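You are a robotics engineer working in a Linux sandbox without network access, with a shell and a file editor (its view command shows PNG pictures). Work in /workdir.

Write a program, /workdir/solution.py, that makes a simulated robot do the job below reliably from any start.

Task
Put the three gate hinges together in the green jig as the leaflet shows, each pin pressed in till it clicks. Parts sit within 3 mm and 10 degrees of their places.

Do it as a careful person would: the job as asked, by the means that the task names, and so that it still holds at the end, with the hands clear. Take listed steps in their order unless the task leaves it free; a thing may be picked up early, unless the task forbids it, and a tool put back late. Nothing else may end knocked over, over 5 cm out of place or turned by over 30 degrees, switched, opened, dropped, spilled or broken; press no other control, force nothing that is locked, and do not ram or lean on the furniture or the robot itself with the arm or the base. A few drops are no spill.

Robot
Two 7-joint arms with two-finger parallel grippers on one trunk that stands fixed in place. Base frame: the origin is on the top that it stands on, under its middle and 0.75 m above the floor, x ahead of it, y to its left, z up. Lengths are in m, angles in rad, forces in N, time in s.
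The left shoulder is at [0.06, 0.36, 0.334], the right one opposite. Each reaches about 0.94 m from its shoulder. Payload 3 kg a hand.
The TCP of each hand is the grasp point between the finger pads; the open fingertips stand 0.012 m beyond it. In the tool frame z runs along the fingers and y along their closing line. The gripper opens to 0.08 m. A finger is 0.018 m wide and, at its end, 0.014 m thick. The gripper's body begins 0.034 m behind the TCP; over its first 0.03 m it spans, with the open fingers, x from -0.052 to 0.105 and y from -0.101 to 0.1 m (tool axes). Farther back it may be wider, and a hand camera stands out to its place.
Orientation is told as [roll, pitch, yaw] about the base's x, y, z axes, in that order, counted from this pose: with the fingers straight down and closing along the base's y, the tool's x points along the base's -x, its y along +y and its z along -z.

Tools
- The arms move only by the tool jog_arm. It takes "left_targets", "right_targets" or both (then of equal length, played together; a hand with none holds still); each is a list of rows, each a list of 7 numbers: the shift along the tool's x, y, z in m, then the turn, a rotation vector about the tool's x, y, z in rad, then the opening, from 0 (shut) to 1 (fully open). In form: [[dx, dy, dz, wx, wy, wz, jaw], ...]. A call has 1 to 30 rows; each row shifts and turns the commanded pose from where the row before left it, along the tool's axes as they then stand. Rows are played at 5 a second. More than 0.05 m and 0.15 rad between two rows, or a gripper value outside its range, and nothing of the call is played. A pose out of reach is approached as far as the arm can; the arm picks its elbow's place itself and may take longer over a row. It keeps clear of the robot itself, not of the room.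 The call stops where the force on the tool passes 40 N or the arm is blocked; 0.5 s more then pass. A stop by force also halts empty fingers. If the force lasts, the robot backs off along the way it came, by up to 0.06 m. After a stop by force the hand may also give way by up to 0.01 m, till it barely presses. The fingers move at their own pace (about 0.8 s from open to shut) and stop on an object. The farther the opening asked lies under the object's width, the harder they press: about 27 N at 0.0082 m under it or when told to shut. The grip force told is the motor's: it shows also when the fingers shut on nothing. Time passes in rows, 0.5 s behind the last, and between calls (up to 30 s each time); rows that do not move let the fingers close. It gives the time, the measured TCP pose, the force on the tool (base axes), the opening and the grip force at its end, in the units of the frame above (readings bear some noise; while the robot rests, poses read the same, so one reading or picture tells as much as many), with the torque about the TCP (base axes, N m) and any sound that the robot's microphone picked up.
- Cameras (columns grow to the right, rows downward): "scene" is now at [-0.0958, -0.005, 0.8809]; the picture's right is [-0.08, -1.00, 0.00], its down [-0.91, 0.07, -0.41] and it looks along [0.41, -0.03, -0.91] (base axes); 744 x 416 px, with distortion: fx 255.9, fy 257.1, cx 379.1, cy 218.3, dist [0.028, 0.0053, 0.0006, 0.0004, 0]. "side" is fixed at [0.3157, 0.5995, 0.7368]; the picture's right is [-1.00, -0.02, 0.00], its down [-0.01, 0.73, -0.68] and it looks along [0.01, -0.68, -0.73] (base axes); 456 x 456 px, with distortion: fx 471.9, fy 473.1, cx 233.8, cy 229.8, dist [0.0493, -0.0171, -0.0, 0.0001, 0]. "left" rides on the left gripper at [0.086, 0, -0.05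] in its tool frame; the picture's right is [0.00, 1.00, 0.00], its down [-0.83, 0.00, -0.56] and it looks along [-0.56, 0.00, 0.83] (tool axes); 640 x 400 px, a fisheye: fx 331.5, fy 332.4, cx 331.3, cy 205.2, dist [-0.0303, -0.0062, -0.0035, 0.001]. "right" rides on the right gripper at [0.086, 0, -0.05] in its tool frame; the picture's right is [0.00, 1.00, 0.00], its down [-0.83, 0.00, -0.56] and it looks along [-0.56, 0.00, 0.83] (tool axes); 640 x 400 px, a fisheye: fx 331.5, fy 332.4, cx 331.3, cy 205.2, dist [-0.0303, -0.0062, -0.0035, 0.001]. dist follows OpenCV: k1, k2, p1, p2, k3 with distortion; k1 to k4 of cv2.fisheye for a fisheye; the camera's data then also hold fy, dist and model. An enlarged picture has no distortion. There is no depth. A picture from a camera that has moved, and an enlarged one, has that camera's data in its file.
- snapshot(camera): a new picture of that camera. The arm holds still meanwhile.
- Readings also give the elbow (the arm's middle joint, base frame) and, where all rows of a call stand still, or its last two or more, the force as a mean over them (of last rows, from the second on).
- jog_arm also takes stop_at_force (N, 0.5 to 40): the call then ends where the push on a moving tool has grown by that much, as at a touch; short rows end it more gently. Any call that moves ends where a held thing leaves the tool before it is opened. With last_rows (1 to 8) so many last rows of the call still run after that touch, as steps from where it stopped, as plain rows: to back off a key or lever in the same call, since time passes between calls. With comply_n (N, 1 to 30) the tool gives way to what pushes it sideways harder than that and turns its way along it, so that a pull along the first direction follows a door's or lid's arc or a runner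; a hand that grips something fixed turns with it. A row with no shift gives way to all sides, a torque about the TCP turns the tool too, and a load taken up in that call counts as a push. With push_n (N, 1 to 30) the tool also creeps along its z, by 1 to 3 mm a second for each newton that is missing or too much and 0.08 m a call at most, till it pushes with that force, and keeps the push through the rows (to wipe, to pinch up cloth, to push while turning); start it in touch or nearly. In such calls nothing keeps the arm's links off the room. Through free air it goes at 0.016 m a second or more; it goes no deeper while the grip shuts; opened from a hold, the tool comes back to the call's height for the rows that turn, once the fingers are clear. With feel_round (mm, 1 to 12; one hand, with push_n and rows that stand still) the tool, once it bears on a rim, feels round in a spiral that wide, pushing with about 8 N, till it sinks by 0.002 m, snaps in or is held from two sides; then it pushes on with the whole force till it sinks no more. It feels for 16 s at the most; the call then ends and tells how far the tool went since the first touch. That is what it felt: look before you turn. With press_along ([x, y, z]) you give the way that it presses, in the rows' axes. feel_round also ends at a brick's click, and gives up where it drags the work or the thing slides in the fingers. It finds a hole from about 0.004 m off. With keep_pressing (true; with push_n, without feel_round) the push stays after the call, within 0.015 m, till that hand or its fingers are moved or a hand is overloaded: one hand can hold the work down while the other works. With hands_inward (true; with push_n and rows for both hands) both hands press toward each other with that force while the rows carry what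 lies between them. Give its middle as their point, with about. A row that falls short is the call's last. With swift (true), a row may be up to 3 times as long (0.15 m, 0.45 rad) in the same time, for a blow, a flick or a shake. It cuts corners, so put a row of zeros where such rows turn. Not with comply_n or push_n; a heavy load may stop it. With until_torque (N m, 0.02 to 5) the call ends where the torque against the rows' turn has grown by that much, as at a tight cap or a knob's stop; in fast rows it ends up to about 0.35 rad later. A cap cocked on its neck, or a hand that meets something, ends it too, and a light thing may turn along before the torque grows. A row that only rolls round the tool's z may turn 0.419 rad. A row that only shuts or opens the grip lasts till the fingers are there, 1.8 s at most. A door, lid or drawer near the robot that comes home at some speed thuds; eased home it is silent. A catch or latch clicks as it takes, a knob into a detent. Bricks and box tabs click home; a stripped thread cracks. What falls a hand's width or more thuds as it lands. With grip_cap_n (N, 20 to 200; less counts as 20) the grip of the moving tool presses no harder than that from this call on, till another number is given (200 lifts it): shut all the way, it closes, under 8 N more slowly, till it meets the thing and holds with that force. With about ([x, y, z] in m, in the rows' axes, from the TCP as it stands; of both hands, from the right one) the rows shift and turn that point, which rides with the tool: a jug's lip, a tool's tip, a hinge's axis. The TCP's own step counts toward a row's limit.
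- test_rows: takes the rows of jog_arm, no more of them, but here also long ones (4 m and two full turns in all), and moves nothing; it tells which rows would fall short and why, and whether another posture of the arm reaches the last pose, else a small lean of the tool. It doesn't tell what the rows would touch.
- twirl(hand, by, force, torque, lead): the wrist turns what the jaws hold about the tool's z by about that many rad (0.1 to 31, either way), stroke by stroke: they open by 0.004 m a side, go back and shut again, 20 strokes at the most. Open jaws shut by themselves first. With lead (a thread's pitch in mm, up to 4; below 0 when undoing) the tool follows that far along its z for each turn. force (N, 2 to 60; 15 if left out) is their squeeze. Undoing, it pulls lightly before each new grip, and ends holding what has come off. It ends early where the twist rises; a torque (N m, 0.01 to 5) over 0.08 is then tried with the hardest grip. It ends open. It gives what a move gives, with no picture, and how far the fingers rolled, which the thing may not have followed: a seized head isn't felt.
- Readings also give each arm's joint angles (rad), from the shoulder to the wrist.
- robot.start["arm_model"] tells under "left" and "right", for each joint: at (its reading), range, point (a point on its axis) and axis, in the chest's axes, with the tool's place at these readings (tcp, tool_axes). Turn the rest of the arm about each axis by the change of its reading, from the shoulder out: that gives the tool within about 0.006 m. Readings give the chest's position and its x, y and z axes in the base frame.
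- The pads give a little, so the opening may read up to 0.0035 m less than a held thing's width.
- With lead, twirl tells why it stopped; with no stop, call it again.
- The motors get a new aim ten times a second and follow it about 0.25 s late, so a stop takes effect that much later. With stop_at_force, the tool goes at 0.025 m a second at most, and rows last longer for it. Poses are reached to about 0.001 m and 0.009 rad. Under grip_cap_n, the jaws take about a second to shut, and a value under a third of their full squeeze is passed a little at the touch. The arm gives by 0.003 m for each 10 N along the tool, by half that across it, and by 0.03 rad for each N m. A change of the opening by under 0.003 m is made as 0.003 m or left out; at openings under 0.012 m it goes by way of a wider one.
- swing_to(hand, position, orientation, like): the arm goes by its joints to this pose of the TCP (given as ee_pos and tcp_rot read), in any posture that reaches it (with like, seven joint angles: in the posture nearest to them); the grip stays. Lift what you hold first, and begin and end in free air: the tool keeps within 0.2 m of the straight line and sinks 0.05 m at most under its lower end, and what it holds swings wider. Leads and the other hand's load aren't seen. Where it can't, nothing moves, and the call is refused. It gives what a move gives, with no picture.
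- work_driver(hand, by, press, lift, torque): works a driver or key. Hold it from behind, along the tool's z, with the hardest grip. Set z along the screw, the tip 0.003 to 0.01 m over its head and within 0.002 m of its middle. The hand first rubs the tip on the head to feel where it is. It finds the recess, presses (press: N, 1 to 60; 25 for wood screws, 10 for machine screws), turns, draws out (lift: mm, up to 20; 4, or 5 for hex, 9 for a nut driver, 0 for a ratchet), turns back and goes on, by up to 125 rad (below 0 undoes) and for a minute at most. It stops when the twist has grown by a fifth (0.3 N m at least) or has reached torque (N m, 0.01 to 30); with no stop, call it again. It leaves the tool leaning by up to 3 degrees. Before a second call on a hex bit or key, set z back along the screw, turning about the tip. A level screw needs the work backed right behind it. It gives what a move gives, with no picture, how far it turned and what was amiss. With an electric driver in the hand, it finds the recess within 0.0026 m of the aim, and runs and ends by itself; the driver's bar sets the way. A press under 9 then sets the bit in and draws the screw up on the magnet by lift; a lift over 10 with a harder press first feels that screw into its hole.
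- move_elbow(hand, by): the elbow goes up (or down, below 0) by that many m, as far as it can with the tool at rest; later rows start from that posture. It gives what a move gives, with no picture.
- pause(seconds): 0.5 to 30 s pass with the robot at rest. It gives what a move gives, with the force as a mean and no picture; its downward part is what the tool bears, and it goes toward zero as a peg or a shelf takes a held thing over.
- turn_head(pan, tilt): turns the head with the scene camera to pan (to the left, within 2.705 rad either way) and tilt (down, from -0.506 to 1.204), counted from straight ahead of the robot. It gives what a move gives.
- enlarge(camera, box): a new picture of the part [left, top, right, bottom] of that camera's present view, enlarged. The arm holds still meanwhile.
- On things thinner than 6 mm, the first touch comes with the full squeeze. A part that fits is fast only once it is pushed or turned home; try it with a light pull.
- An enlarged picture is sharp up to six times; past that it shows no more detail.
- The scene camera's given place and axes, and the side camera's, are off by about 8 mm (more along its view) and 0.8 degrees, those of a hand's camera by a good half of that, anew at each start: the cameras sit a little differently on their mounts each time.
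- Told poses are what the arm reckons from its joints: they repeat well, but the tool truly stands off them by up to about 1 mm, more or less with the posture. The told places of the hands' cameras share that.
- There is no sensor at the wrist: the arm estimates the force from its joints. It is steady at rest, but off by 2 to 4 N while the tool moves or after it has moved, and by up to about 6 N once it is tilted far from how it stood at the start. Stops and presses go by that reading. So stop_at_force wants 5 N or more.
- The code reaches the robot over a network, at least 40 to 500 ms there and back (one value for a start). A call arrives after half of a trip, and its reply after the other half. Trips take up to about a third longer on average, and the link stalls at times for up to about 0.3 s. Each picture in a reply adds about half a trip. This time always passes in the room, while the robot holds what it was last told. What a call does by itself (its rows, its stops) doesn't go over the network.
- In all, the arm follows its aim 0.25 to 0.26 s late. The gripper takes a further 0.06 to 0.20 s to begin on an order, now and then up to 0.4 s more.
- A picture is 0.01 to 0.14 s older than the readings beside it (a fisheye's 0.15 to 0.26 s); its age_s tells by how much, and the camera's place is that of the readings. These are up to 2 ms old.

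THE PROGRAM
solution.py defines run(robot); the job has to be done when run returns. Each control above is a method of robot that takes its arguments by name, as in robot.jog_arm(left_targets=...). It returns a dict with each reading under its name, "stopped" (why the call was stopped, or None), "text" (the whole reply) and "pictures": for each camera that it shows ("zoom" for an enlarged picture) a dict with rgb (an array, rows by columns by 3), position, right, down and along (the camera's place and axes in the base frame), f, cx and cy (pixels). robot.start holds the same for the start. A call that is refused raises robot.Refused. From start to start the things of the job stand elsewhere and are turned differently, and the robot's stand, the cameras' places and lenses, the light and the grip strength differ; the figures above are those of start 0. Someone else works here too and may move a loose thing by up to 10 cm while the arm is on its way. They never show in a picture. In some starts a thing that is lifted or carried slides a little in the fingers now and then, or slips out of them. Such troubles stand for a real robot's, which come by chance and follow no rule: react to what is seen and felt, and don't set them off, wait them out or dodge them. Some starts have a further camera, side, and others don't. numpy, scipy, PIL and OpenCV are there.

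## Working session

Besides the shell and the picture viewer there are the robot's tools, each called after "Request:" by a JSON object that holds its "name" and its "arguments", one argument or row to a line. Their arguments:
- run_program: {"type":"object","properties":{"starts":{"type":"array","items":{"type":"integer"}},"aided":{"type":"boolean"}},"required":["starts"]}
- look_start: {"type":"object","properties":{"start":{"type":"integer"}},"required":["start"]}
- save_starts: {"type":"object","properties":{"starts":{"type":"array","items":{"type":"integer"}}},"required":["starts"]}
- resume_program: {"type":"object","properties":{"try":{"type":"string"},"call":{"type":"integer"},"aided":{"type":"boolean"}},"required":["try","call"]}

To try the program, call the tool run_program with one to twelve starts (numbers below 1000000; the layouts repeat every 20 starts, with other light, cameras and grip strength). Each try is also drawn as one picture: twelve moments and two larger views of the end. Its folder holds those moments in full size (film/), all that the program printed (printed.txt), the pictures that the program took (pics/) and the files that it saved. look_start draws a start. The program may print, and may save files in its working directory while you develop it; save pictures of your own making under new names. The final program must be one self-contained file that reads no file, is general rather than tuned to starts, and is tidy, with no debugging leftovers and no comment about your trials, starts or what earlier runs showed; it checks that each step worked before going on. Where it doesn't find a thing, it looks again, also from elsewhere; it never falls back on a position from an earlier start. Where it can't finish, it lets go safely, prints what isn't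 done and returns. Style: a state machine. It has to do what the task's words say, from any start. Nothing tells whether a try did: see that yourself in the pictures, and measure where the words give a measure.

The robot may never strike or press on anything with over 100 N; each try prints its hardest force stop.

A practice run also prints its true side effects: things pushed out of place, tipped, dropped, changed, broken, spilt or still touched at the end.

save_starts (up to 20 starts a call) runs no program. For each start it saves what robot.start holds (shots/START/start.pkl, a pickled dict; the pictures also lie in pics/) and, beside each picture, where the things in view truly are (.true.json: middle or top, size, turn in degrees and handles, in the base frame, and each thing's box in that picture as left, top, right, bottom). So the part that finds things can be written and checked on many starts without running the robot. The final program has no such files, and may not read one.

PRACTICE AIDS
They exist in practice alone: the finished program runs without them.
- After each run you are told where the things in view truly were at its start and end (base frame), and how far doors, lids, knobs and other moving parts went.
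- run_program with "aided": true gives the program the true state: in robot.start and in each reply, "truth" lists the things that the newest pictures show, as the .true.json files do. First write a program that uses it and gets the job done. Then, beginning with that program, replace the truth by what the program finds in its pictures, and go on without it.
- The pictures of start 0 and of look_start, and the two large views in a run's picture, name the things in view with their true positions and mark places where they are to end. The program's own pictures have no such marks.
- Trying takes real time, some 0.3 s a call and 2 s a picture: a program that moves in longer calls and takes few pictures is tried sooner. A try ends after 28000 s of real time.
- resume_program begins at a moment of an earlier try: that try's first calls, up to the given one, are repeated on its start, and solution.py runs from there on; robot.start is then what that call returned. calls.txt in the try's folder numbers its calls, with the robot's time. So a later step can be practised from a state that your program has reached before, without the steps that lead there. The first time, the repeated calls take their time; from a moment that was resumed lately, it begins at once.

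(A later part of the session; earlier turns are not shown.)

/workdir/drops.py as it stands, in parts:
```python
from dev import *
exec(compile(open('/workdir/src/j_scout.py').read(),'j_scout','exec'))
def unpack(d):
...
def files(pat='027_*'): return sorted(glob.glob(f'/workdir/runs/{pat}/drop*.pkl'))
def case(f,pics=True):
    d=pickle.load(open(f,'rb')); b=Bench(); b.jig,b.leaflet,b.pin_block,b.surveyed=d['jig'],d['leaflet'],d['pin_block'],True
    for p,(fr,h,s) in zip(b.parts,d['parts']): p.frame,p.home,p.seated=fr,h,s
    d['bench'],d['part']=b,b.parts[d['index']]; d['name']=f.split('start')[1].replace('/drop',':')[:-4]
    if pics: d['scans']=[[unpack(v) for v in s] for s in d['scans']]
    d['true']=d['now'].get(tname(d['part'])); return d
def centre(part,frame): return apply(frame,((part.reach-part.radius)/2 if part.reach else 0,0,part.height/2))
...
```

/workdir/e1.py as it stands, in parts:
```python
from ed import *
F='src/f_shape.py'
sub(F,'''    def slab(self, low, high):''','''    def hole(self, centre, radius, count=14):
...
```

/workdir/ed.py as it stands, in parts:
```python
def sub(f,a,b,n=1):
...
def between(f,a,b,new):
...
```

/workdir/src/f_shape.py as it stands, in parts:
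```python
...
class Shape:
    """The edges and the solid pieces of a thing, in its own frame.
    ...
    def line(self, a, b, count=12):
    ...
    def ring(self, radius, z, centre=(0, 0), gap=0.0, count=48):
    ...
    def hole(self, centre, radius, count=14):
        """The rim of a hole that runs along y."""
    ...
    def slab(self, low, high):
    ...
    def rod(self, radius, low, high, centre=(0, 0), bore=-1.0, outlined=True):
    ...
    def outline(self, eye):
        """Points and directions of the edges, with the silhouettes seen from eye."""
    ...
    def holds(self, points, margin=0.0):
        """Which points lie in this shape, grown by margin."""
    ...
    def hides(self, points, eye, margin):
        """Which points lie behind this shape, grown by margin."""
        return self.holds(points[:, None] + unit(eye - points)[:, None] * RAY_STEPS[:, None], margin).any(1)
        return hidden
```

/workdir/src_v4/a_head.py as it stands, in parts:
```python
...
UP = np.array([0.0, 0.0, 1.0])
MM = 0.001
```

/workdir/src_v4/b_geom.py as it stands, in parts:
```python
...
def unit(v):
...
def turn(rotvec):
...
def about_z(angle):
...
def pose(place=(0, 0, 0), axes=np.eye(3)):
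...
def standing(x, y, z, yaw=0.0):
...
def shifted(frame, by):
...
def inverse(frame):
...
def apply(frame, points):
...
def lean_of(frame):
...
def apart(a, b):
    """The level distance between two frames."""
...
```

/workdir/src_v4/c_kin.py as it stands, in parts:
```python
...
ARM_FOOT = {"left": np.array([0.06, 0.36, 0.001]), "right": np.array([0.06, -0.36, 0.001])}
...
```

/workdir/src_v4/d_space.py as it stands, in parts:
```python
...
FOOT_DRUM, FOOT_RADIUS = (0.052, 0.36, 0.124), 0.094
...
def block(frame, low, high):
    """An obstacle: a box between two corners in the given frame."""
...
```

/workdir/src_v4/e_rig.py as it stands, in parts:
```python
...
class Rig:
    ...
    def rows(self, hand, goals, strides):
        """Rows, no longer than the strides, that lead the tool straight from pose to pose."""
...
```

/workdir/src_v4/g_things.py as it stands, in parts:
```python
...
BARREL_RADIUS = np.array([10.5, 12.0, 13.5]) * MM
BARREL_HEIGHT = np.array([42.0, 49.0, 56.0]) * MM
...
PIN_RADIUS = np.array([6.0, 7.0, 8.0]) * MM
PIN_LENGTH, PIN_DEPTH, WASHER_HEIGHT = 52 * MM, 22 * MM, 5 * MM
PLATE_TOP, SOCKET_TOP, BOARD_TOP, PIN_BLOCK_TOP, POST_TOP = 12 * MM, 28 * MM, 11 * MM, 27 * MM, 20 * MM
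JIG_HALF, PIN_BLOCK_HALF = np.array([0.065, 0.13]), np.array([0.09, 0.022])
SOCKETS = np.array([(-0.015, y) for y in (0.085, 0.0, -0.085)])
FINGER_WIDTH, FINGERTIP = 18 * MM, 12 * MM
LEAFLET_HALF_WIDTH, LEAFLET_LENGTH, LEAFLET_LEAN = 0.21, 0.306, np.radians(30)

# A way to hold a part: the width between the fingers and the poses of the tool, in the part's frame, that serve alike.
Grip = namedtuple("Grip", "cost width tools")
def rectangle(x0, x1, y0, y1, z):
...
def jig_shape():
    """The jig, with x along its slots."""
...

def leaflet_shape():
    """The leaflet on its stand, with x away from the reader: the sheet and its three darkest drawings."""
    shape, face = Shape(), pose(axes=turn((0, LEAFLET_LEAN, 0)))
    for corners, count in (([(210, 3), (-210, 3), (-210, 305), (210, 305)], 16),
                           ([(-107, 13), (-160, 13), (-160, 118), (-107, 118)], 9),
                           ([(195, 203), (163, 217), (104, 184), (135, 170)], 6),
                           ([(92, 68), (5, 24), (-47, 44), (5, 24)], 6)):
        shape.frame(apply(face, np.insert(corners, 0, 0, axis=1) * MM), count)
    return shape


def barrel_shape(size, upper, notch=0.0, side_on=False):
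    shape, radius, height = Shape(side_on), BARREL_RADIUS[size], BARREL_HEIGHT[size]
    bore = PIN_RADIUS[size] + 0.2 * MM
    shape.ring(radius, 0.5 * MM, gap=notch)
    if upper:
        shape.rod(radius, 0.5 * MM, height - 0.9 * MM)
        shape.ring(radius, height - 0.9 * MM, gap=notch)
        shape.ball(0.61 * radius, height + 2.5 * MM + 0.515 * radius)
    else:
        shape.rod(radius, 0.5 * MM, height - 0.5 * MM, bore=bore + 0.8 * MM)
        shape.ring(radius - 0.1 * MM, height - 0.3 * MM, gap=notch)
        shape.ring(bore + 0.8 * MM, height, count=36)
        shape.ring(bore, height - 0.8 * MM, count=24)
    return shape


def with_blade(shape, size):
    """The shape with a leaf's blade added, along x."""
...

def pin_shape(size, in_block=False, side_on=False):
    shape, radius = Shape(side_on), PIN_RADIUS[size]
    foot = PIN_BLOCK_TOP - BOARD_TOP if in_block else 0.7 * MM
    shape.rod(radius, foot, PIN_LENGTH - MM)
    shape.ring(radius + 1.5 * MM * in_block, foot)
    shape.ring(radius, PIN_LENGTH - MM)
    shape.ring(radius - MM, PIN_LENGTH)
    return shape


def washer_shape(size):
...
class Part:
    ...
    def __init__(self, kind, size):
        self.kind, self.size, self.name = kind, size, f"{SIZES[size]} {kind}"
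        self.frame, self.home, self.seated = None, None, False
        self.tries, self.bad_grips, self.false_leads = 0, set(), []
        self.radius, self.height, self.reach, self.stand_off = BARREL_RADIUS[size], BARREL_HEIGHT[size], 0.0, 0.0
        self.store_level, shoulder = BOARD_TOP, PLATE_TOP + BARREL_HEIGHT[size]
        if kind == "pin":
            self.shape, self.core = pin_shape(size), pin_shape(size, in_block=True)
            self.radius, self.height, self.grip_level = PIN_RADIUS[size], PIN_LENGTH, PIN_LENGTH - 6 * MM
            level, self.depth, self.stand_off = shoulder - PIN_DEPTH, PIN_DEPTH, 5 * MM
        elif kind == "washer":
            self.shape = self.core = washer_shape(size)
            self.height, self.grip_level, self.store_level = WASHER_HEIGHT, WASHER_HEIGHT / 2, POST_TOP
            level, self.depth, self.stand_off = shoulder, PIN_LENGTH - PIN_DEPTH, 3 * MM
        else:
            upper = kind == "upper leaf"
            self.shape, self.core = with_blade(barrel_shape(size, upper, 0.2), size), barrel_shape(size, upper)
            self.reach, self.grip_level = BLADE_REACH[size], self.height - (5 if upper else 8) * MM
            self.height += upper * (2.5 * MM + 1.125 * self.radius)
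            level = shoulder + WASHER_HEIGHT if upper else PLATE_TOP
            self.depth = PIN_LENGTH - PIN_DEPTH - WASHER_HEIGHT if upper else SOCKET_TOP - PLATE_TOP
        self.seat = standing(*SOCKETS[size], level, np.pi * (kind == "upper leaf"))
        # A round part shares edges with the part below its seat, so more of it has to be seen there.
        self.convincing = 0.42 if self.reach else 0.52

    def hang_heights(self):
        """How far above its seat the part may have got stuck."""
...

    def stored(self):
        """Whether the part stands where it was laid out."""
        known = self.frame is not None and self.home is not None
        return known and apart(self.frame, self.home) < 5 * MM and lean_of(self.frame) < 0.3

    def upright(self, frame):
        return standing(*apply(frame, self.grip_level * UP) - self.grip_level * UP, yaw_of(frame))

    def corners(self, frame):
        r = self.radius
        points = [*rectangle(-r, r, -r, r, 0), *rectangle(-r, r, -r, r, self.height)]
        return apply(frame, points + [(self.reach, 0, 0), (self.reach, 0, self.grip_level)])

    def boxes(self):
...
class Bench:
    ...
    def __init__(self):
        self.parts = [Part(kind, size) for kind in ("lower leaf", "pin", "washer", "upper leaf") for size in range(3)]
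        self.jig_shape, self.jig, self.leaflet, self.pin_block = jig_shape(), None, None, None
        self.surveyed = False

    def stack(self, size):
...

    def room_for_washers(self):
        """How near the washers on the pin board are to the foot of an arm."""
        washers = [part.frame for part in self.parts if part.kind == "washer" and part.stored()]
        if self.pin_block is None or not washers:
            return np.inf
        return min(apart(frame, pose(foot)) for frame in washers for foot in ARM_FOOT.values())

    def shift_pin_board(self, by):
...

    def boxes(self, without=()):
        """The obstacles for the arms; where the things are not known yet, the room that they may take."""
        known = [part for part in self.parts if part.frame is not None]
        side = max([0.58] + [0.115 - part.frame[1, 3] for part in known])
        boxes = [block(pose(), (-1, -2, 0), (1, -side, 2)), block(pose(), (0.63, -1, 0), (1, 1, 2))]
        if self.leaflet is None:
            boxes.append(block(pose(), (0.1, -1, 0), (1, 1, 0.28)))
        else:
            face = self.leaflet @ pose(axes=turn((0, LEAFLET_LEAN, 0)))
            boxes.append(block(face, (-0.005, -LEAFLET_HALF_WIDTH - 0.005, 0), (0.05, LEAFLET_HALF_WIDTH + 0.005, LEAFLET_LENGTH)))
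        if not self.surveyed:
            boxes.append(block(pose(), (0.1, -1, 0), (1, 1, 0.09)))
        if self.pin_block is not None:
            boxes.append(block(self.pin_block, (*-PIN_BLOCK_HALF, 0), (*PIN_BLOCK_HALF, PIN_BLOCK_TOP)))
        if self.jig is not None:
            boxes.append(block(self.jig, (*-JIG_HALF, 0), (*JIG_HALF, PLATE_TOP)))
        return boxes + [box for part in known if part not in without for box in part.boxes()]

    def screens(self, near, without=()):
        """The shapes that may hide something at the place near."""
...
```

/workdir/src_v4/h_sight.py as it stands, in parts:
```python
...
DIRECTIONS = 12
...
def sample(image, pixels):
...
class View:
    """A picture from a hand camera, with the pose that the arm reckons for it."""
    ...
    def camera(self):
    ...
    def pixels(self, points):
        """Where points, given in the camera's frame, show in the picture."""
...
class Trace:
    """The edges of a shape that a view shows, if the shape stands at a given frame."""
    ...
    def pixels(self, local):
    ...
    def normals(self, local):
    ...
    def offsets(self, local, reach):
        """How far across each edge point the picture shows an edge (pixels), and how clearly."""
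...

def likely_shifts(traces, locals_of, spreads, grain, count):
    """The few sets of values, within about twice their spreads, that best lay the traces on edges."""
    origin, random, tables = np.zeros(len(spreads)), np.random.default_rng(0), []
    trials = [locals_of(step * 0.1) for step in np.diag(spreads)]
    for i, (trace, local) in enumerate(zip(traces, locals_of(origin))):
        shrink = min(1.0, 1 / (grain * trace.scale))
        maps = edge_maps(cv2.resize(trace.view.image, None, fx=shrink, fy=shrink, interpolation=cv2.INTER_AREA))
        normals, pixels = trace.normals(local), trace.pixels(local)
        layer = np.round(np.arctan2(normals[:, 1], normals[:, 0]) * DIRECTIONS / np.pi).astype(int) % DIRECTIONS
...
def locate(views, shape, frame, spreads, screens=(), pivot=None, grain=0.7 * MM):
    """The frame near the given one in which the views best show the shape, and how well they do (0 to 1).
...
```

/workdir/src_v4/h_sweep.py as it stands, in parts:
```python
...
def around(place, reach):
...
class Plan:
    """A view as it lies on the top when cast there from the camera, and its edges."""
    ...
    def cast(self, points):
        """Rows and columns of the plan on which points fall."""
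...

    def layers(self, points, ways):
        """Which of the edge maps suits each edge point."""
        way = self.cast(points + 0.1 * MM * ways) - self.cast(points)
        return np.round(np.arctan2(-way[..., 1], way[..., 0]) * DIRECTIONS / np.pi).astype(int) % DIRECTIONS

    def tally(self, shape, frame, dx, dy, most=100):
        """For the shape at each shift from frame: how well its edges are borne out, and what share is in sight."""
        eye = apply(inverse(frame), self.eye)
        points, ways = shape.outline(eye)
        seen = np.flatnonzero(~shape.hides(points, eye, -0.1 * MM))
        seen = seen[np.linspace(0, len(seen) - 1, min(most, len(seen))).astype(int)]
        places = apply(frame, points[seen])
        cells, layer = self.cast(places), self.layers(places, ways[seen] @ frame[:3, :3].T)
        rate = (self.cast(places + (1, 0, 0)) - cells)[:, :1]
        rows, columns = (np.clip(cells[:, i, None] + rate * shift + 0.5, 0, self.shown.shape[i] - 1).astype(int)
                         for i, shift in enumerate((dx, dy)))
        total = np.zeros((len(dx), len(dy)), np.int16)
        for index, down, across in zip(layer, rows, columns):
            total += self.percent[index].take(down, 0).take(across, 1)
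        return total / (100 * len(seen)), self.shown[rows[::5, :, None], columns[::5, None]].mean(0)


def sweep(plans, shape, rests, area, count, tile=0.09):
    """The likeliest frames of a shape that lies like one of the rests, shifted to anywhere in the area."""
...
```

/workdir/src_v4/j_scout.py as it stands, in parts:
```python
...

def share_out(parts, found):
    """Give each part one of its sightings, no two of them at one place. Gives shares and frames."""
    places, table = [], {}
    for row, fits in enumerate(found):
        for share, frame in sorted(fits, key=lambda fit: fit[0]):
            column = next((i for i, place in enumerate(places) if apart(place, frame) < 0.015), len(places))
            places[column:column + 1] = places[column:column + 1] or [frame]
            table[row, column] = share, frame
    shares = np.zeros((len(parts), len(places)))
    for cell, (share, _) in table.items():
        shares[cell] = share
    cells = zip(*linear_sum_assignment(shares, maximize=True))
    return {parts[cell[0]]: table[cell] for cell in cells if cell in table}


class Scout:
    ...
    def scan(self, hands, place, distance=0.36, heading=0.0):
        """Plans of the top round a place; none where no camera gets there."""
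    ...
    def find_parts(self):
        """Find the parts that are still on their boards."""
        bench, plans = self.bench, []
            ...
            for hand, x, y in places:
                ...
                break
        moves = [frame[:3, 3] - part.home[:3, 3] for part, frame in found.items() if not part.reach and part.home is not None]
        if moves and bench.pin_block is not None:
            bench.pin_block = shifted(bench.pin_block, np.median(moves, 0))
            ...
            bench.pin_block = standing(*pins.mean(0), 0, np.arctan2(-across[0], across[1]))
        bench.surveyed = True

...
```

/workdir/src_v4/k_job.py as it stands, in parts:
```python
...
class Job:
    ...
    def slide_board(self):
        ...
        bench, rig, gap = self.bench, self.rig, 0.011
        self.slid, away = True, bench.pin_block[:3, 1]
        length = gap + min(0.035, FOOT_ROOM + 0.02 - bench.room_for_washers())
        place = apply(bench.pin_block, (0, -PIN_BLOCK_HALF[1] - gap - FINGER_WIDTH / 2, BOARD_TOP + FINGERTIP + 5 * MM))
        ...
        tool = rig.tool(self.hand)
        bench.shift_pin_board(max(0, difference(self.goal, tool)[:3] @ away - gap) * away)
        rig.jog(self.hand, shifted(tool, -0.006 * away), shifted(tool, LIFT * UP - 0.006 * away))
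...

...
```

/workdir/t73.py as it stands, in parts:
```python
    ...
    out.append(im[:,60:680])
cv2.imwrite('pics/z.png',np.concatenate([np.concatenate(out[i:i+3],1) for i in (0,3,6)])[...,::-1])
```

```bash
cd /workdir && cat > e2.py <<'E'
from ed import *
sub('f_shape.py','''        return hidden
''','')
G='g_things.py'
sub(G,'''def pin_shape(''','''def with_screw_holes(shape, size):
    for y, level in product((-2 * MM, 2 * MM), (0.25, 0.75)):
        shape.hole((BARREL_RADIUS[size] + 0.65 * BARREL_HEIGHT[size], y, level * BARREL_HEIGHT[size]), 2.75 * MM)
    return shape


def pin_shape(''')
sub(G,'''def leaflet_shape():''','''def solid(*slabs):
    shape = Shape()
    for low, high in slabs:
        shape.slab(low, high)
    return shape


def leaflet_shape():''')
sub(G,'''        shape.ring(bore + 0.8 * MM, height, count=36)
        shape.ring(bore, height - 0.8 * MM, count=24)
    return shape
''','''        with_mouth(shape, size)
    return shape


def with_mouth(shape, size):
    """The shape with the mouth of a lower leaf's bore added."""
    shape.ring(PIN_RADIUS[size] + MM, BARREL_HEIGHT[size], count=36)
    shape.ring(PIN_RADIUS[size] + 0.2 * MM, BARREL_HEIGHT[size] - 0.8 * MM, count=24)
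    return shape
''')
sub(G,'''    bore = PIN_RADIUS[size] + 0.2 * MM
''','')
sub(G,'bore=bore + 0.8 * MM)','bore=PIN_RADIUS[size] + MM)')
sub(G,'''JIG_HALF, PIN_BLOCK_HALF = np.array([0.065, 0.13]), np.array([0.09, 0.022])
''','''JIG_HALF, PIN_BLOCK_HALF = np.array([0.065, 0.13]), np.array([0.09, 0.022])
''')
sub(G,'''# A way to hold a part''','''# A board holds two rows of parts. Its slabs are told from the middle of the second row, with y away from the first.
Board = namedtuple("Board", "kinds slabs")
LEAF_BOARD = Board(("lower leaf", "upper leaf"), [((-0.11, -0.2, 0), (0.11, 0.02, BOARD_TOP))])
PIN_BOARD = Board(("washer", "pin"), [((-0.1, -0.125, 0), (0.1, 0.045, BOARD_TOP)),
                                      ((*-PIN_BLOCK_HALF, 0), (*PIN_BLOCK_HALF, PIN_BLOCK_TOP))])

# A way to hold a part''')
sub(G,'''            self.shape, self.core = pin_shape(size), pin_shape(size, in_block=True)
''','''            self.shape, self.core = pin_shape(size), pin_shape(size, in_block=True)
            self.side_shape = pin_shape(size, side_on=True)
''')
sub(G,'self.shape = self.core = washer_shape(size)','self.shape = self.core = self.side_shape = washer_shape(size)')
sub(G,'''            self.reach, self.grip_level = BLADE''','''            self.side_shape = with_screw_holes(with_blade(barrel_shape(size, upper, 0.2, side_on=True), size), size)
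            self.reach, self.grip_level = BLADE''')
sub(G,'''        # A round part shares''','''        self.middle = np.array([max(0, self.reach - self.radius), 0, self.height]) / 2
        # A round part shares''')
sub(G,'''lean_of(self.frame) < 0.3
''','''lean_of(self.frame) < 0.1
''')
sub(G,'''    def corners(self, frame):''','''    def flipped(self, frame):
        """The frame with the barrel's ends exchanged."""
        return frame @ pose((BARREL_HEIGHT[self.size] if self.reach else self.height) * UP, turn((np.pi, 0, 0)))

    def looks(self, frame):
        """The shape to look for from above."""
        return self.shape if abs(frame[2, 2]) > 0.8 else self.side_shape

    def points(self, frame):
        return apply(frame, self.shape.outline(apply(inverse(frame), (9, 0, 0)))[0])

    def resting(self, axes, place):
        """The frame, turned as told, in which the part touches the place's level, with its middle above the place."""
        frame = pose(-axes @ self.middle, axes)
        return shifted(frame, place - self.points(frame)[:, 2].min() * UP)

    def rests(self):
        """All the ways in which the part may have come to rest above the origin, in coarse steps."""
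        angles = []
        for lean in np.linspace(0, 180, 11) if self.reach else np.linspace(0, 90, 7):
            rolls = np.linspace(-10, 350, int(1 + 17 * np.sin(np.radians(lean))) if self.reach else 1, endpoint=False)
            angles += product(range(0, 360, 10) if self.reach or lean else [0], [lean], rolls)
        levels = (0, BOARD_TOP) if self.reach else (0, BOARD_TOP, POST_TOP, PIN_BLOCK_TOP)
        return [self.resting(axes, level * UP)
                for axes, level in product(Rotation.from_euler("ZXZ", angles, degrees=True).as_matrix(), levels)]

    def corners(self, frame):''')
sub(G,'''self.jig_shape, self.jig, self.leaflet, self.pin_block = jig_shape(), None, None, None
        self.surveyed = False
''','''self.jig_shape, self.jig, self.leaflet, self.surveyed = jig_shape(), None, None, False
''')
between(G,'''    def room_for_washers''','''    def boxes(self, without''','''    def board_frame(self, board):
        """Where a board lies, by the places of its parts; None while one of them is not known."""
        homes = [[part.home for part in self.parts if part.kind == kind] for kind in board.kinds]
        if any(home is None for row in homes for home in row):
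            return None
        first, second = np.mean(homes, 1)[:, :2, 3]
        return standing(*second, 0, np.arctan2(*(second - first) * (-1, 1)))

    def shift_board(self, board, by):
        for part in self.parts:
            if part.kind in board.kinds and part.home is not None:
                if part.stored():
                    part.frame = shifted(part.frame, by)
                part.home = shifted(part.home, by)

    def room_for_washers(self):
        """How near the washers on the pin board are to the foot of an arm."""
        washers = [part.frame for part in self.parts if part.kind == "washer" and part.stored()]
        if self.board_frame(PIN_BOARD) is None or not washers:
            return np.inf
        return min(apart(frame, pose(foot)) for frame in washers for foot in ARM_FOOT.values())

    def boards(self):
        frames = [(board, self.board_frame(board)) for board in (LEAF_BOARD, PIN_BOARD)]
        return [(board, frame) for board, frame in frames if frame is not None]

''')
sub(G,'''        if self.pin_block is not None:
            boxes.append(block(self.pin_block, (*-PIN_BLOCK_HALF, 0), (*PIN_BLOCK_HALF, PIN_BLOCK_TOP)))
''','''        boxes += [block(frame, *slab) for board, frame in self.boards() for slab in board.slabs]
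''')
sub(G,'''(*JIG_HALF, PLATE_TOP)))
''','''(*JIG_HALF, PLATE_TOP)))
            boxes += [block(self.jig, (x - 0.018, y - 0.018, 0), (x + 0.05, y + 0.018, SOCKET_TOP - 3 * MM)) for x, y in SOCKETS]
''')
open('src/'+G,'a').write('''
    def solids(self, near, without=()):
        """The screens, with the jig, the boards and the washers' posts."""
        solids = [(self.jig_shape, self.jig), *self.screens(near, without)]
        for part in self.parts:
            if part.kind == "washer" and part.home is not None:
                solids.append((Shape(), part.home))
                solids[-1][0].rod(part.radius - 2 * MM, -POST_TOP, 0)
                solids[-1][0].rod(PIN_RADIUS[part.size] - MM, 0, WASHER_HEIGHT)
        return solids + [(solid(*board.slabs), frame) for board, frame in self.boards()]

    def has_room(self, part, frame):
        """Whether the part can be at that frame without sinking into something."""
        points = part.points(frame)
        sunk = [shape.holds(apply(inverse(place), points), -1.5 * MM) for shape, place in self.solids(frame, [part])]
        return points[:, 2].min() > -3 * MM and np.any(sunk, 0).mean() < 0.06
''')
K='k_job.py'
sub(K,'''        self.slid, away = True, bench.pin_block[:3, 1]
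''','''        board = bench.board_frame(PIN_BOARD)
        self.slid, away = True, board[:3, 1]
''')
sub(K,'bench.pin_block','board',0)
sub(K,'bench.shift_pin_board(','bench.shift_board(PIN_BOARD, ')
J='j_scout.py'
between(J,'''        moves = [frame[:3, 3]''','''        bench.surveyed = True''','''        for board, _ in bench.boards():
            moves = [frame[:3, 3] - part.home[:3, 3] for part, frame in found.items() if part.kind in board.kinds]
            if moves:
                bench.shift_board(board, np.median(moves, 0))
        for part in parts:
            part.frame, part.home = found.get(part), found.get(part, part.home)
''')
H='h_sweep.py'
sub(H,'''    def layers(self''','''    def blank(self, points):
        """Drop the edges within the outline of the points."""
        hull, covered = cv2.convexHull(np.rint(self.cast(points)[:, ::-1]).astype(np.int32)), np.zeros(self.shown.shape, np.uint8)
        self.percent[:, cv2.fillConvexPoly(covered, hull, 1) > 0] = 0

    def layers(self''')
sub(H,'''        return total / (100 * len(seen)), self.shown[rows[::5, :, None], columns[::5, None]].mean(0)
''','''        sights = [self.shown.take(down, 0).take(across, 1).view(np.uint8) for down, across in zip(rows[::9], columns[::9])]
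        return total / np.float32(100 * len(seen)), sum(sights) / np.float32(len(sights))
''')
E
python3 e2.py; sed -i "s/b.jig,b.leaflet,b.pin_block,b.surveyed=d\['jig'\],d\['leaflet'\],d\['pin_block'\],True/b.jig,b.leaflet,b.surveyed=d['jig'],d['leaflet'],True/" drops.py
cat > t74.py <<'E'
from drops import *
import sys
cv2.setNumThreads(1)
g=float(sys.argv[1])
for name in sys.argv[2:]:
    s,i=name.split(':'); d=case(f'runs/027_start{s}/drop{i}.pkl'); p=d['part']; x=d['true']; b=d['bench']
    plans=[Plan(sc[0],g*MM) for sc in d['scans']]; t0=time.time()
    for pl in plans:
        for o in b.parts:
            if o.frame is not None: pl.blank(o.points(o.frame))
    R=p.rests(); t1=time.time(); found=[]
    for sh in {p.shape,p.side_shape}:
        found+=sweep(plans,sh,[r for r in R if p.looks(r) is sh],around(d['place'],.2),40,tile=.21)
    found.sort(key=lambda e:-e[0]); t2=time.time(); res=[]
    for k,(m,f) in enumerate(found):
        f2,q=locate([pl.view for pl in plans],p.looks(f),f,(2*MM,2*MM,4*MM,.1,.1,.08),b.screens(f,[p]),pivot=pose(centre(p,f)),grain=1.5*MM)
        res.append((k,m,q,np.linalg.norm(centre(p,f2)-x['centre'])*1e3,'' if b.has_room(p,f2) else '!'))
    print(name,p.name,len(R),'%.0f+%.0f+%.0fs'%(t1-t0,t2-t1,time.time()-t2),'top %.2f'%found[0][0],' '.join('#%d %.2f/%.2f:%.0f%s'%r for r in sorted(res,key=lambda r:-r[2])[:5]),flush=True)
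E
export OMP_NUM_THREADS=1 OPENBLAS_NUM_THREADS=1; (timeout 560 python3 t74.py 2.5 1:09 1:10 1:11 > o1.txt 2>&1 &) ; timeout 560 python3 t74.py 1.5 1:04 1:05 10:03 12:03 4:03 2:06 12:06 4:06 5:08 > o2.txt 2>&1; cat o1.txt o2.txt
```

```text
1:09 small upper leaf 8208 1+145+14s top 0.24 #33 0.22/0.45:257 #41 0.17/0.44:260 #40 0.19/0.44:264 #17 0.23/0.41:260 #44 0.17/0.38:263!
1:04 medium pin 868 0+22+12s top 0.25 #0 0.25/0.45:248! #25 0.21/0.45:204 #16 0.22/0.44:2 #35 0.20/0.44:208 #3 0.24/0.43:235!
1:05 large pin 868 0+21+12s top 0.24 #5 0.23/0.58:226 #8 0.23/0.57:227 #30 0.21/0.54:223 #6 0.23/0.51:230 #14 0.22/0.51:218
10:03 small pin 868 0+21+11s top 0.23 #39 0.19/0.53:350 #7 0.21/0.52:147 #30 0.20/0.51:46 #25 0.20/0.51:149 #2 0.22/0.50:35!
12:03 small pin 868 0+20+11s top 0.22 #1 0.22/0.66:107! #20 0.20/0.66:114! #3 0.21/0.65:107! #43 0.16/0.52:1 #23 0.20/0.50:108!
4:03 small pin 868 0+20+11s top 0.21 #6 0.19/0.54:223! #7 0.19/0.51:215! #13 0.19/0.50:223! #2 0.20/0.49:217! #43 0.13/0.48:2
2:06 small washer 868 0+18+5s top 0.27 #8 0.24/0.67:206! #4 0.24/0.64:253! #6 0.24/0.63:267! #5 0.24/0.61:243! #14 0.23/0.61:304!
12:06 small washer 868 0+18+5s top 0.31 #3 0.30/0.81:145! #4 0.30/0.80:136! #5 0.30/0.79:184! #2 0.30/0.78:152! #0 0.31/0.76:142!
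4:06 small washer 868 0+17+5s top 0.31 #39 0.22/0.70:207 #37 0.22/0.66:178 #5 0.29/0.56:2 #6 0.29/0.56:2 #0 0.31/0.55:2
5:08 large washer 868 0+17+5s top 0.26 #8 0.23/0.68:199! #13 0.23/0.67:237! #7 0.23/0.67:232 #5 0.24/0.66:227 #2 0.24/0.65:238
```

```bash
cd /workdir && cat o1.txt | cut -c1-200; cat > e3.py <<'E'
from ed import *
H='h_sweep.py'
sub(H,'''    def layers(self''','''    def blank_long_edges(self, length=0.09):
        """Drop the straight edges that are longer than any part."""
        edges, cells = cv2.Canny(self.image, 15, 35), length / self.grain
        lines = cv2.HoughLinesP(edges, 1, np.pi / 720, int(cells / 2), minLineLength=cells, maxLineGap=3)
        for c0, r0, c1, r1 in [] if lines is None else lines[:, 0].tolist():
            layers = np.rint(np.arctan2(c0 - c1, r1 - r0) * DIRECTIONS / np.pi + np.arange(-2, 3)).astype(int) % DIRECTIONS
            self.percent[layers] *= cv2.line(np.zeros_like(edges), (c0, r0), (c1, r1), 1, 2) == 0

    def layers(self''')
S='h_sight.py'
sub(S,'''def likely_shifts(''','''def weakest_share(views, shape, frame, screens):
    """The share of edge points that is borne out, of those that run in the direction where it is least."""
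    angles, borne, total = np.arange(6) * np.pi / 6, 0.0, 5.0
    for view in views:
        trace, local = Trace(view, shape, frame, screens), inverse(view.camera) @ frame
        gaps, clear = trace.offsets(local, 0.2 * MM)
        weights = (unit(trace.normals(local) @ view.camera[:2, :2].T) @ (np.cos(angles), np.sin(angles))) ** 8
        borne += clear * np.exp(-0.5 * (gaps / max(0.6, 0.2 * MM * trace.scale)) ** 2) @ weights
        total += weights.sum(0)
    return (borne / total).min()


def likely_shifts(''')
G='g_things.py'
sub(G,'''    def has_room(''','''    def clutter(self):
        """Sets of points that span the known things whose edges could be taken for a part's."""
        def drum(x, y, radius, *levels):
            return np.concatenate([about_z(np.arange(16) * np.pi / 8)[:, 0] * radius + (x, y, z) for z in levels])

        face = self.leaflet @ pose(axes=turn((0, LEAFLET_LEAN - np.pi / 2, 0)))
        spans = [apply(face, rectangle(0.04, LEAFLET_LENGTH, -LEAFLET_HALF_WIDTH, LEAFLET_HALF_WIDTH, 0))]
        spans += [apply(self.jig, drum(*centre, radius + 6 * MM, PLATE_TOP, SOCKET_TOP)) for centre, radius in zip(SOCKETS, BARREL_RADIUS)]
        spans += [drum(FOOT_DRUM[0], side * FOOT_DRUM[1], FOOT_RADIUS, 0, 0.2) for side in (-1, 1)] + [drum(0, 0, 0.07, 0, 0.2)]
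        return spans + [part.points(part.frame) for part in self.parts if part.frame is not None]

    def has_room(''')
E
python3 e3.py
cat > t74.py <<'E'
from drops import *
import sys,os
cv2.setNumThreads(1)
g=float(sys.argv[1]); os.makedirs('/tmp/sw',exist_ok=True)
for name in sys.argv[2:]:
    s,i=name.split(':'); d=case(f'runs/027_start{s}/drop{i}.pkl'); p=d['part']; x=d['true']; b=d['bench']
    plans=[Plan(sc[0],g*MM) for sc in d['scans']]; t0=time.time()
    for pl in plans:
        pl.blank_long_edges()
        for o in b.clutter(): pl.blank(o)
    R=p.rests(); t1=time.time(); found=[]
    for sh in {p.shape,p.side_shape}:
        found+=sweep(plans,sh,[r for r in R if p.looks(r) is sh],around(d['place'],.2),30,tile=.21)
    found=[e for e in sorted(found,key=lambda e:-e[0])]; t2=time.time(); res=[]; W=[pl.view for pl in plans]
    pickle.dump(found,open(f'/tmp/sw/{name}_{g}.pkl','wb'))
    for k,(m,f) in enumerate(found):
        sc=b.screens(f,[p]); f2,q=locate(W,p.looks(f),f,(2*MM,2*MM,4*MM,.1,.1,.08),sc,pivot=pose(centre(p,f)),grain=1.5*MM)
        if b.has_room(p,f2): res.append((k,m,q,weakest_share(W,p.looks(f),f2,sc),np.linalg.norm(centre(p,f2)-x['centre'])*1e3))
    print(name,p.name,'%.0f+%.0fs'%(t2-t1,time.time()-t2),'top %.2f'%found[0][0],' '.join('#%d %.2f/%.2f/%.2f:%.0f'%r for r in sorted(res,key=lambda r:-r[3])[:5]),flush=True)
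    cv2.imwrite('pics/z.png',np.concatenate([plans[1].image[...,::-1],np.repeat(np.clip(plans[1].percent.max(0).astype(int)*5,0,255).astype(np.uint8)[...,None],3,2)]))
E
export OMP_NUM_THREADS=1 OPENBLAS_NUM_THREADS=1; (timeout 560 python3 t74.py 2.5 1:09 1:10  > o1.txt 2>&1 &) ; timeout 560 python3 t74.py 1.5 1:04 1:05 10:03 12:03 4:03 2:06 12:06 4:06 5:08 5:03 2:03 > o2.txt 2>&1; cat o1.txt o2.txt
```

```text
1:09 small upper leaf 8208 1+145+14s top 0.24 #33 0.22/0.45:257 #41 0.17/0.44:260 #40 0.19/0.44:264 #17 0.23/0.41:260 #44 0.17/0.38:263!
1:09 small upper leaf 197+15s top 0.22 #28 0.19/0.60/0.44:1 #20 0.19/0.51/0.33:15 #33 0.14/0.26/0.21:176 #39 0.14/0.22/0.20:301 #59 0.13/0.26/0.19:27
pper leaf 8208 1+130+17s top 0.25 #43 0.16/0.33:76 #59 0.15/0.29:85 #68 0.15/0.27:95 #24 0.22/0.27:258! #9 0.23/0.27:87
1:11 large upper leaf 8208 2+195+17s top 0.24 #28 0.20/0.46:345 #22 0.20/0.45:295 #11 0.21/0.41:293 #23 0.20/0.41:297 #31 0.20/0.41:350
1:04 medium pin 26+12s top 0.23 #6 0.22/0.44/0.36:2 #7 0.22/0.40/0.32:227 #25 0.20/0.37/0.26:232 #24 0.20/0.44/0.24:204 #47 0.10/0.29/0.22:50
1:05 large pin 29+13s top 0.24 #17 0.21/0.51/0.35:218 #20 0.20/0.48/0.29:218 #24 0.20/0.49/0.25:224 #42 0.12/0.28/0.23:61 #27 0.20/0.45/0.22:232
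10:03 small pin 29+12s top 0.22 #3 0.21/0.52/0.34:147 #20 0.18/0.52/0.30:350 #9 0.20/0.51/0.29:149 #8 0.20/0.44/0.24:147 #11 0.20/0.45/0.24:148
12:03 small pin 26+10s top 0.22 #30 0.16/0.52/0.44:1 #32 0.12/0.41/0.37:6 #31 0.14/0.42/0.32:6 #33 0.12/0.41/0.32:5 #56 0.10/0.38/0.31:12
4:03 small pin 26+12s top 0.19 #32 0.13/0.48/0.42:2 #40 0.11/0.41/0.35:9 #44 0.10/0.39/0.33:6 #49 0.10/0.36/0.31:14 #33 0.13/0.39/0.30:6
2:06 small washer 22+4s top 0.27 #10 0.23/0.42/0.32:2 #0 0.27/0.52/0.27:54 #23 0.22/0.44/0.21:232 #11 0.23/0.44/0.19:54 #5 0.24/0.26/0.17:57
12:06 small washer 15+3s top 0.29 #1 0.28/0.58/0.51:1 #13 0.25/0.55/0.50:1 #0 0.29/0.58/0.49:2 #5 0.27/0.58/0.49:1 #3 0.27/0.57/0.48:1
4:06 small washer 16+4s top 0.31 #6 0.29/0.56/0.50:2 #5 0.29/0.56/0.49:2 #10 0.26/0.54/0.49:2 #8 0.28/0.55/0.49:2 #0 0.31/0.55/0.49:2
5:08 large washer 15+3s top 0.26 #17 0.21/0.24/0.16:83 #22 0.21/0.26/0.15:78 #20 0.21/0.38/0.15:157 #26 0.20/0.26/0.15:78 #3 0.23/0.31/0.13:295
5:03 small pin 14+7s top 0.23 #1 0.23/0.51/0.32:2 #2 0.23/0.50/0.32:2 #56 0.09/0.37/0.31:123 #20 0.18/0.38/0.29:127 #11 0.20/0.37/0.29:123
2:03 small pin 15+7s top 0.21 #35 0.14/0.39/0.32:196 #38 0.13/0.37/0.31:203 #48 0.11/0.35/0.30:201 #30 0.16/0.40/0.29:207 #56 0.10/0.36/0.28:203
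```

View /workdir/pics/z.png

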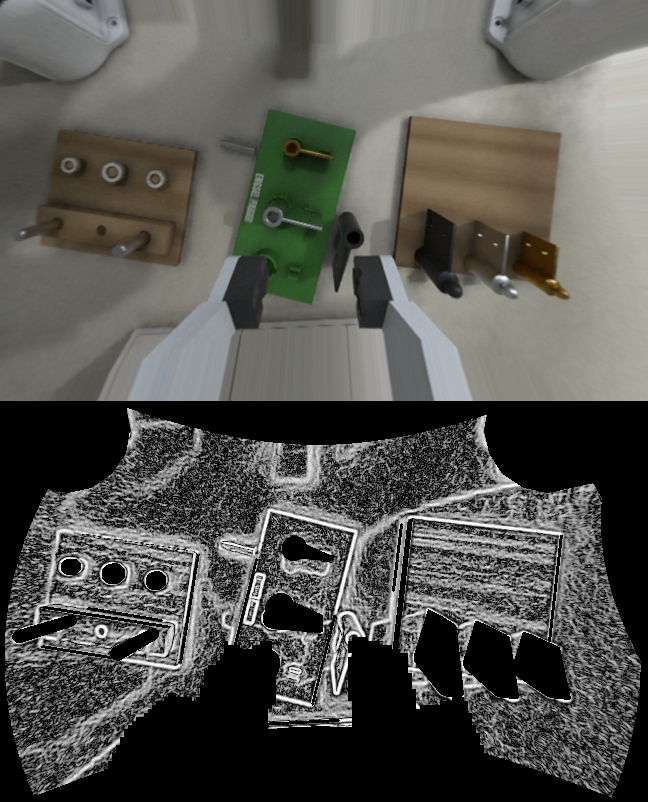

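```bash
cd /workdir && pkill -f t74.py; cat > e4.py <<'E'
from ed import *
H='h_sweep.py'
between(H,'''    def blank(self''','''    def layers(self''','''    def within(self, spans, margin=3 * MM):
        """Which cells lie within the outline of any of the sets of points."""
        covered = np.zeros(self.shown.shape, np.uint8)
        for points in spans:
            cv2.fillConvexPoly(covered, cv2.convexHull(np.rint(self.cast(points)[:, ::-1]).astype(np.int32)), 1)
        return cv2.dilate(covered, None, iterations=round(margin / self.grain)) > 0

''')
G='g_things.py'
between(G,'''    def clutter(self''',None,'''    def spans(self):
        return [part.points(part.frame) for part in self.parts if part.frame is not None]

    def has_room(self, part, frame):
        """Whether the part can be at that frame without sinking into something."""
        corners = part.corners(pose())
        points = np.random.default_rng(0).uniform(corners.min(0), corners.max(0), (3000, 3))
        points = apply(frame, points[part.shape.holds(points)])
        sunk = points[:, 2] < -MM
        for shape, place in self.solids(frame, [part]):
            sunk |= shape.holds(apply(inverse(place), points), -MM)
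        return sunk.mean() < 0.08 or part.at_home(frame)
''')
between(G,'''    def stored(self''','''    def upright''','''    def at_home(self, frame):
        """Whether that is where the part was laid out."""
        known = frame is not None and self.home is not None
        return known and apart(frame, self.home) < 5 * MM and abs(frame[2, 3] - self.store_level) < 2.5 * MM and lean_of(frame) < 0.1

    def stored(self):
        return self.at_home(self.frame)

''')
between(G,'''        levels = (0, BOARD_TOP) if''','''    def corners''','''        levels = [0, BOARD_TOP] if self.reach else [0, BOARD_TOP, POST_TOP, PIN_BLOCK_TOP]
        in_jig = list(self.seat[2, 3] + self.hang_heights())
        return [self.resting(axes, level * UP) for axes in Rotation.from_euler("ZXZ", angles, degrees=True).as_matrix()
                for level in (levels + in_jig if axes[2, 2] > 0.99 else levels)]

''')
J='j_scout.py'
sub(J,'''def share_out(''','''def fallen(bench, part, views, place):
    """How well the views show the part, in whatever position, near a place, and its frame."""
    plans, rests, fits = [Plan(view, (2.2 if part.reach else 1.2) * MM) for view in views], part.rests(), []
    for plan in plans:
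        plan.percent[:, plan.within(bench.spans())] = 0
    for shape in dict.fromkeys([part.shape, part.side_shape]):
        alike = [rest for rest in rests if part.looks(rest) is shape]
        for merit, frame in sweep(plans, shape, alike, around(place, 0.04), 24):
            screens = bench.screens(frame, [part])
            frame, _ = locate(views, shape, frame, (2 * MM, 2 * MM, 4 * MM, 0.1, 0.1, 0.08), screens, part.pivot(frame), 1.2 * MM)
            if bench.has_room(part, frame):
                fits.append((weakest_share(views, shape, frame, screens), frame,_,merit))
    return sorted(fits, key=lambda fit: -fit[0])


def share_out(''')
sub(G,'''    def points(self''','''    def pivot(self, frame):
        return pose(apply(frame, self.middle))

    def points(self''')
E
python3 e4.py
cat >> drops.py <<'E'
def zoomed(scan,place,half=.085):
    """a virtual enlarged view, stitched from the tiles"""
    w=scan[0]; C=w.camera; z=unit(place-C[:3,3]); x=unit(np.cross(C[:3,1],z)); R=np.c_[x,np.cross(z,x),z]
    v=View.__new__(View); v.__dict__.update(w.__dict__); v.mount=inverse(w.tool)@pose(C[:3,3],R); v.fisheye=None
    f=320*np.linalg.norm(place-C[:3,3])/half; v.focal=np.array([f,f]); v.centre=np.array([319.5,319.5]); v.size=np.array([640,640])
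    X,Y=np.meshgrid((np.arange(640)-319.5)/f,(np.arange(640)-319.5)/f); P=apply(v.camera,.3*np.stack([X,Y,1+0*X],-1)); im=np.zeros((640,640,3),np.uint8)
    for t in scan:
        px=t.pixels(apply(inverse(t.camera),P)); ok=t.holds(px,1); im[ok]=sample(t.image,px)[ok]
    v.image=im; return v
E
cat > t75.py <<'E'
from drops import *
import sys
cv2.setNumThreads(1)
k=int(sys.argv[1]); only=sys.argv[2:]
for f in files()[k::2]:
    d=case(f,False); p=d['part']; x=d['true']; b=d['bench']
    if x is None or d['name']=='9:04' or only and d['name'] not in only: continue
    d=case(f); rng=np.random.default_rng(1); place=np.r_[x['centre'][:2]+rng.uniform(-.02,.02,2),.02]
    views=[zoomed(s,place) for s in d['scans']]; t0=time.time()
    fits=fallen(b,p,views,place); err=lambda fr:np.linalg.norm(centre(p,fr)-x['centre'])*1e3
    good=[e for e in fits if err(e[1])<3.5][:1]; bad=[e for e in fits if err(e[1])>=3.5][:1]; far=[e for e in fits if err(e[1])>=25][:1]
    print(d['name'],p.name,'t%d %.0fs'%(x['tilt'],time.time()-t0),' | '.join(' '.join('%.2f/%.2f/%.2f:%.0f'%(e[0],e[2],e[3],err(e[1])) for e in g) for g in (good,bad,far)),'' if good and good[0] is fits[0] else '<<<<',flush=True)
E
export OMP_NUM_THREADS=1 OPENBLAS_NUM_THREADS=1; python3 t75.py 0 > o1.txt 2>&1 & python3 t75.py 1 > o2.txt 2>&1; wait; cat o1.txt o2.txt | sort -k3,3
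```

```text
12:01 medium lower leaf t90 27s 0.55/0.57/0.22:0 | 0.27/0.32/0.18:8 | 0.15/0.16/0.13:33 
1:01 medium lower leaf t0 25s 0.60/0.60/0.22:1 | 0.37/0.43/0.17:42 | 0.37/0.43/0.17:42 
2:02 large lower leaf t0 28s 0.43/0.42/0.28:2 | 0.33/0.33/0.17:16 | 0.30/0.33/0.20:32 
4:02 large lower leaf t0 31s 0.52/0.54/0.17:1 | 0.38/0.38/0.18:13 | 0.29/0.36/0.22:48 
5:00 small lower leaf t90 29s 0.37/0.45/0.23:2 | 0.23/0.32/0.17:15 | 0.12/0.12/0.11:46 
7:00 small lower leaf t0 28s 0.46/0.46/0.23:1 | 0.34/0.34/0.19:15 | 0.32/0.34/0.16:42 
9:02 large lower leaf t90 25s 0.42/0.49/0.25:2 | 0.32/0.39/0.22:4 | 0.11/0.18/0.19:44 
10:03 small pin t104 8s 0.15/0.44/0.19:3 | 0.16/0.35/0.22:45 | 0.16/0.35/0.22:45 <<<<
12:03 small pin t0 7s 0.38/0.40/0.09:2 | 0.27/0.26/0.14:7 | 0.15/0.16/0.12:33 
12:04 medium pin t90 8s  | 0.26/0.38/0.19:43 | 0.26/0.38/0.19:43 <<<<
1:04 medium pin t90 7s 0.29/0.33/0.24:1 | 0.16/0.19/0.18:42 | 0.16/0.19/0.18:42 
1:05 large pin t112 7s 0.38/0.52/0.22:1 | 0.25/0.29/0.13:52 | 0.25/0.29/0.13:52 
2:03 small pin t90 9s  | 0.22/0.33/0.23:5 | 0.21/0.21/0.08:25 <<<<
2:05 large pin t90 8s 0.29/0.41/0.22:1 | 0.26/0.35/0.18:11 | 0.22/0.22/0.09:42 
4:03 small pin t0 8s 0.31/0.34/0.16:2 | 0.20/0.23/0.11:8 | 0.18/0.17/0.11:26 
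4:05 large pin t0 9s 0.41/0.38/0.13:0 | 0.29/0.31/0.20:7 | 0.18/0.25/0.11:42 
5:03 small pin t90 9s 0.35/0.37/0.24:2 | 0.20/0.19/0.09:32 | 0.20/0.19/0.09:32 
5:04 medium pin t73 7s 0.39/0.48/0.23:1 | 0.23/0.33/0.17:52 | 0.23/0.33/0.17:52 
7:03 small pin t110 7s  | 0.28/0.32/0.22:10 | 0.21/0.29/0.18:46 <<<<
9:05 large pin t90 6s 0.32/0.58/0.19:1 | 0.25/0.40/0.17:8 | 0.18/0.16/0.08:33 
10:09 small upper leaf t90 32s  | 0.15/0.22/0.13:31 | 0.15/0.22/0.13:31 <<<<
10:11 large upper leaf t0 30s 0.41/0.44/0.22:1 | 0.26/0.29/0.14:19 | 0.22/0.28/0.12:42 
12:09 small upper leaf t81 35s 0.47/0.57/0.17:1 | 0.28/0.36/0.18:14 | 0.10/0.11/0.12:49 
12:10 medium upper leaf t0 32s 0.49/0.57/0.13:2 | 0.48/0.56/0.17:15 | 0.20/0.23/0.12:28 
12:11 large upper leaf t79 35s 0.47/0.49/0.17:1 | 0.39/0.46/0.19:18 | 0.14/0.19/0.09:59 
1:09 small upper leaf t90 31s 0.31/0.42/0.19:1 | 0.21/0.33/0.20:15 | 0.12/0.17/0.21:67 
1:10 medium upper leaf t90 29s 0.25/0.35/0.15:2 | 0.33/0.35/0.13:17 | 0.25/0.35/0.13:48 <<<<
1:11 large upper leaf t90 30s 0.22/0.24/0.21:3 | 0.19/0.27/0.17:18 | 0.15/0.13/0.13:40 
2:09 small upper leaf t0 34s 0.54/0.56/0.15:1 | 0.32/0.38/0.10:42 | 0.32/0.38/0.10:42 
2:10 medium upper leaf t0 34s 0.58/0.59/0.17:1 | 0.35/0.39/0.11:19 | 0.35/0.41/0.12:41 
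2:11 large upper leaf t90 31s 0.42/0.43/0.23:1 | 0.34/0.37/0.22:18 | 0.13/0.18/0.20:84 
5:09 small upper leaf t0 31s 0.40/0.50/0.16:1 | 0.39/0.50/0.16:15 | 0.17/0.20/0.17:68 
5:10 medium upper leaf t105 33s 0.33/0.39/0.18:1 | 0.17/0.22/0.13:14 | 0.13/0.22/0.13:41 
5:11 large upper leaf t90 31s 0.44/0.44/0.20:1 | 0.34/0.37/0.19:18 | 0.18/0.16/0.11:38 
10:06 small washer t180 4s 0.40/0.42/0.25:1 | 0.14/0.27/0.21:43 | 0.14/0.27/0.21:43 
10:07 medium washer t0 5s 0.31/0.33/0.30:1 | 0.23/0.22/0.21:5 | 0.12/0.12/0.23:49 
12:06 small washer t0 5s 0.45/0.48/0.31:1 | 0.21/0.22/0.19:4 | 0.10/0.19/0.20:39 
12:07 medium washer t180 5s 0.46/0.50/0.35:2 | 0.22/0.22/0.22:6 | 0.13/0.21/0.21:30 
12:08 large washer t0 5s 0.38/0.39/0.34:1 | 0.10/0.17/0.19:46 | 0.10/0.17/0.19:46 
1:07 medium washer t0 4s 0.33/0.35/0.39:1 | 0.13/0.17/0.28:40 | 0.13/0.17/0.28:40 
2:06 small washer t52 5s 0.58/0.59/0.27:1 | 0.13/0.29/0.23:42 | 0.13/0.29/0.23:42 
2:08 large washer t180 5s 0.48/0.51/0.40:1 | 0.14/0.29/0.27:45 | 0.14/0.29/0.27:45 
4:06 small washer t0 5s 0.33/0.33/0.32:1 | 0.23/0.22/0.20:7 | 0.11/0.21/0.19:45 
5:06 small washer t0 5s 0.35/0.36/0.29:1 | 0.24/0.29/0.22:59 | 0.24/0.29/0.22:59 
5:07 medium washer t0 4s 0.37/0.42/0.35:1 | 0.25/0.25/0.24:5 | 0.18/0.30/0.26:64 
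5:08 large washer t0 5s 0.44/0.47/0.17:1 | 0.25/0.25/0.15:5 | 0.17/0.19/0.15:60 
```

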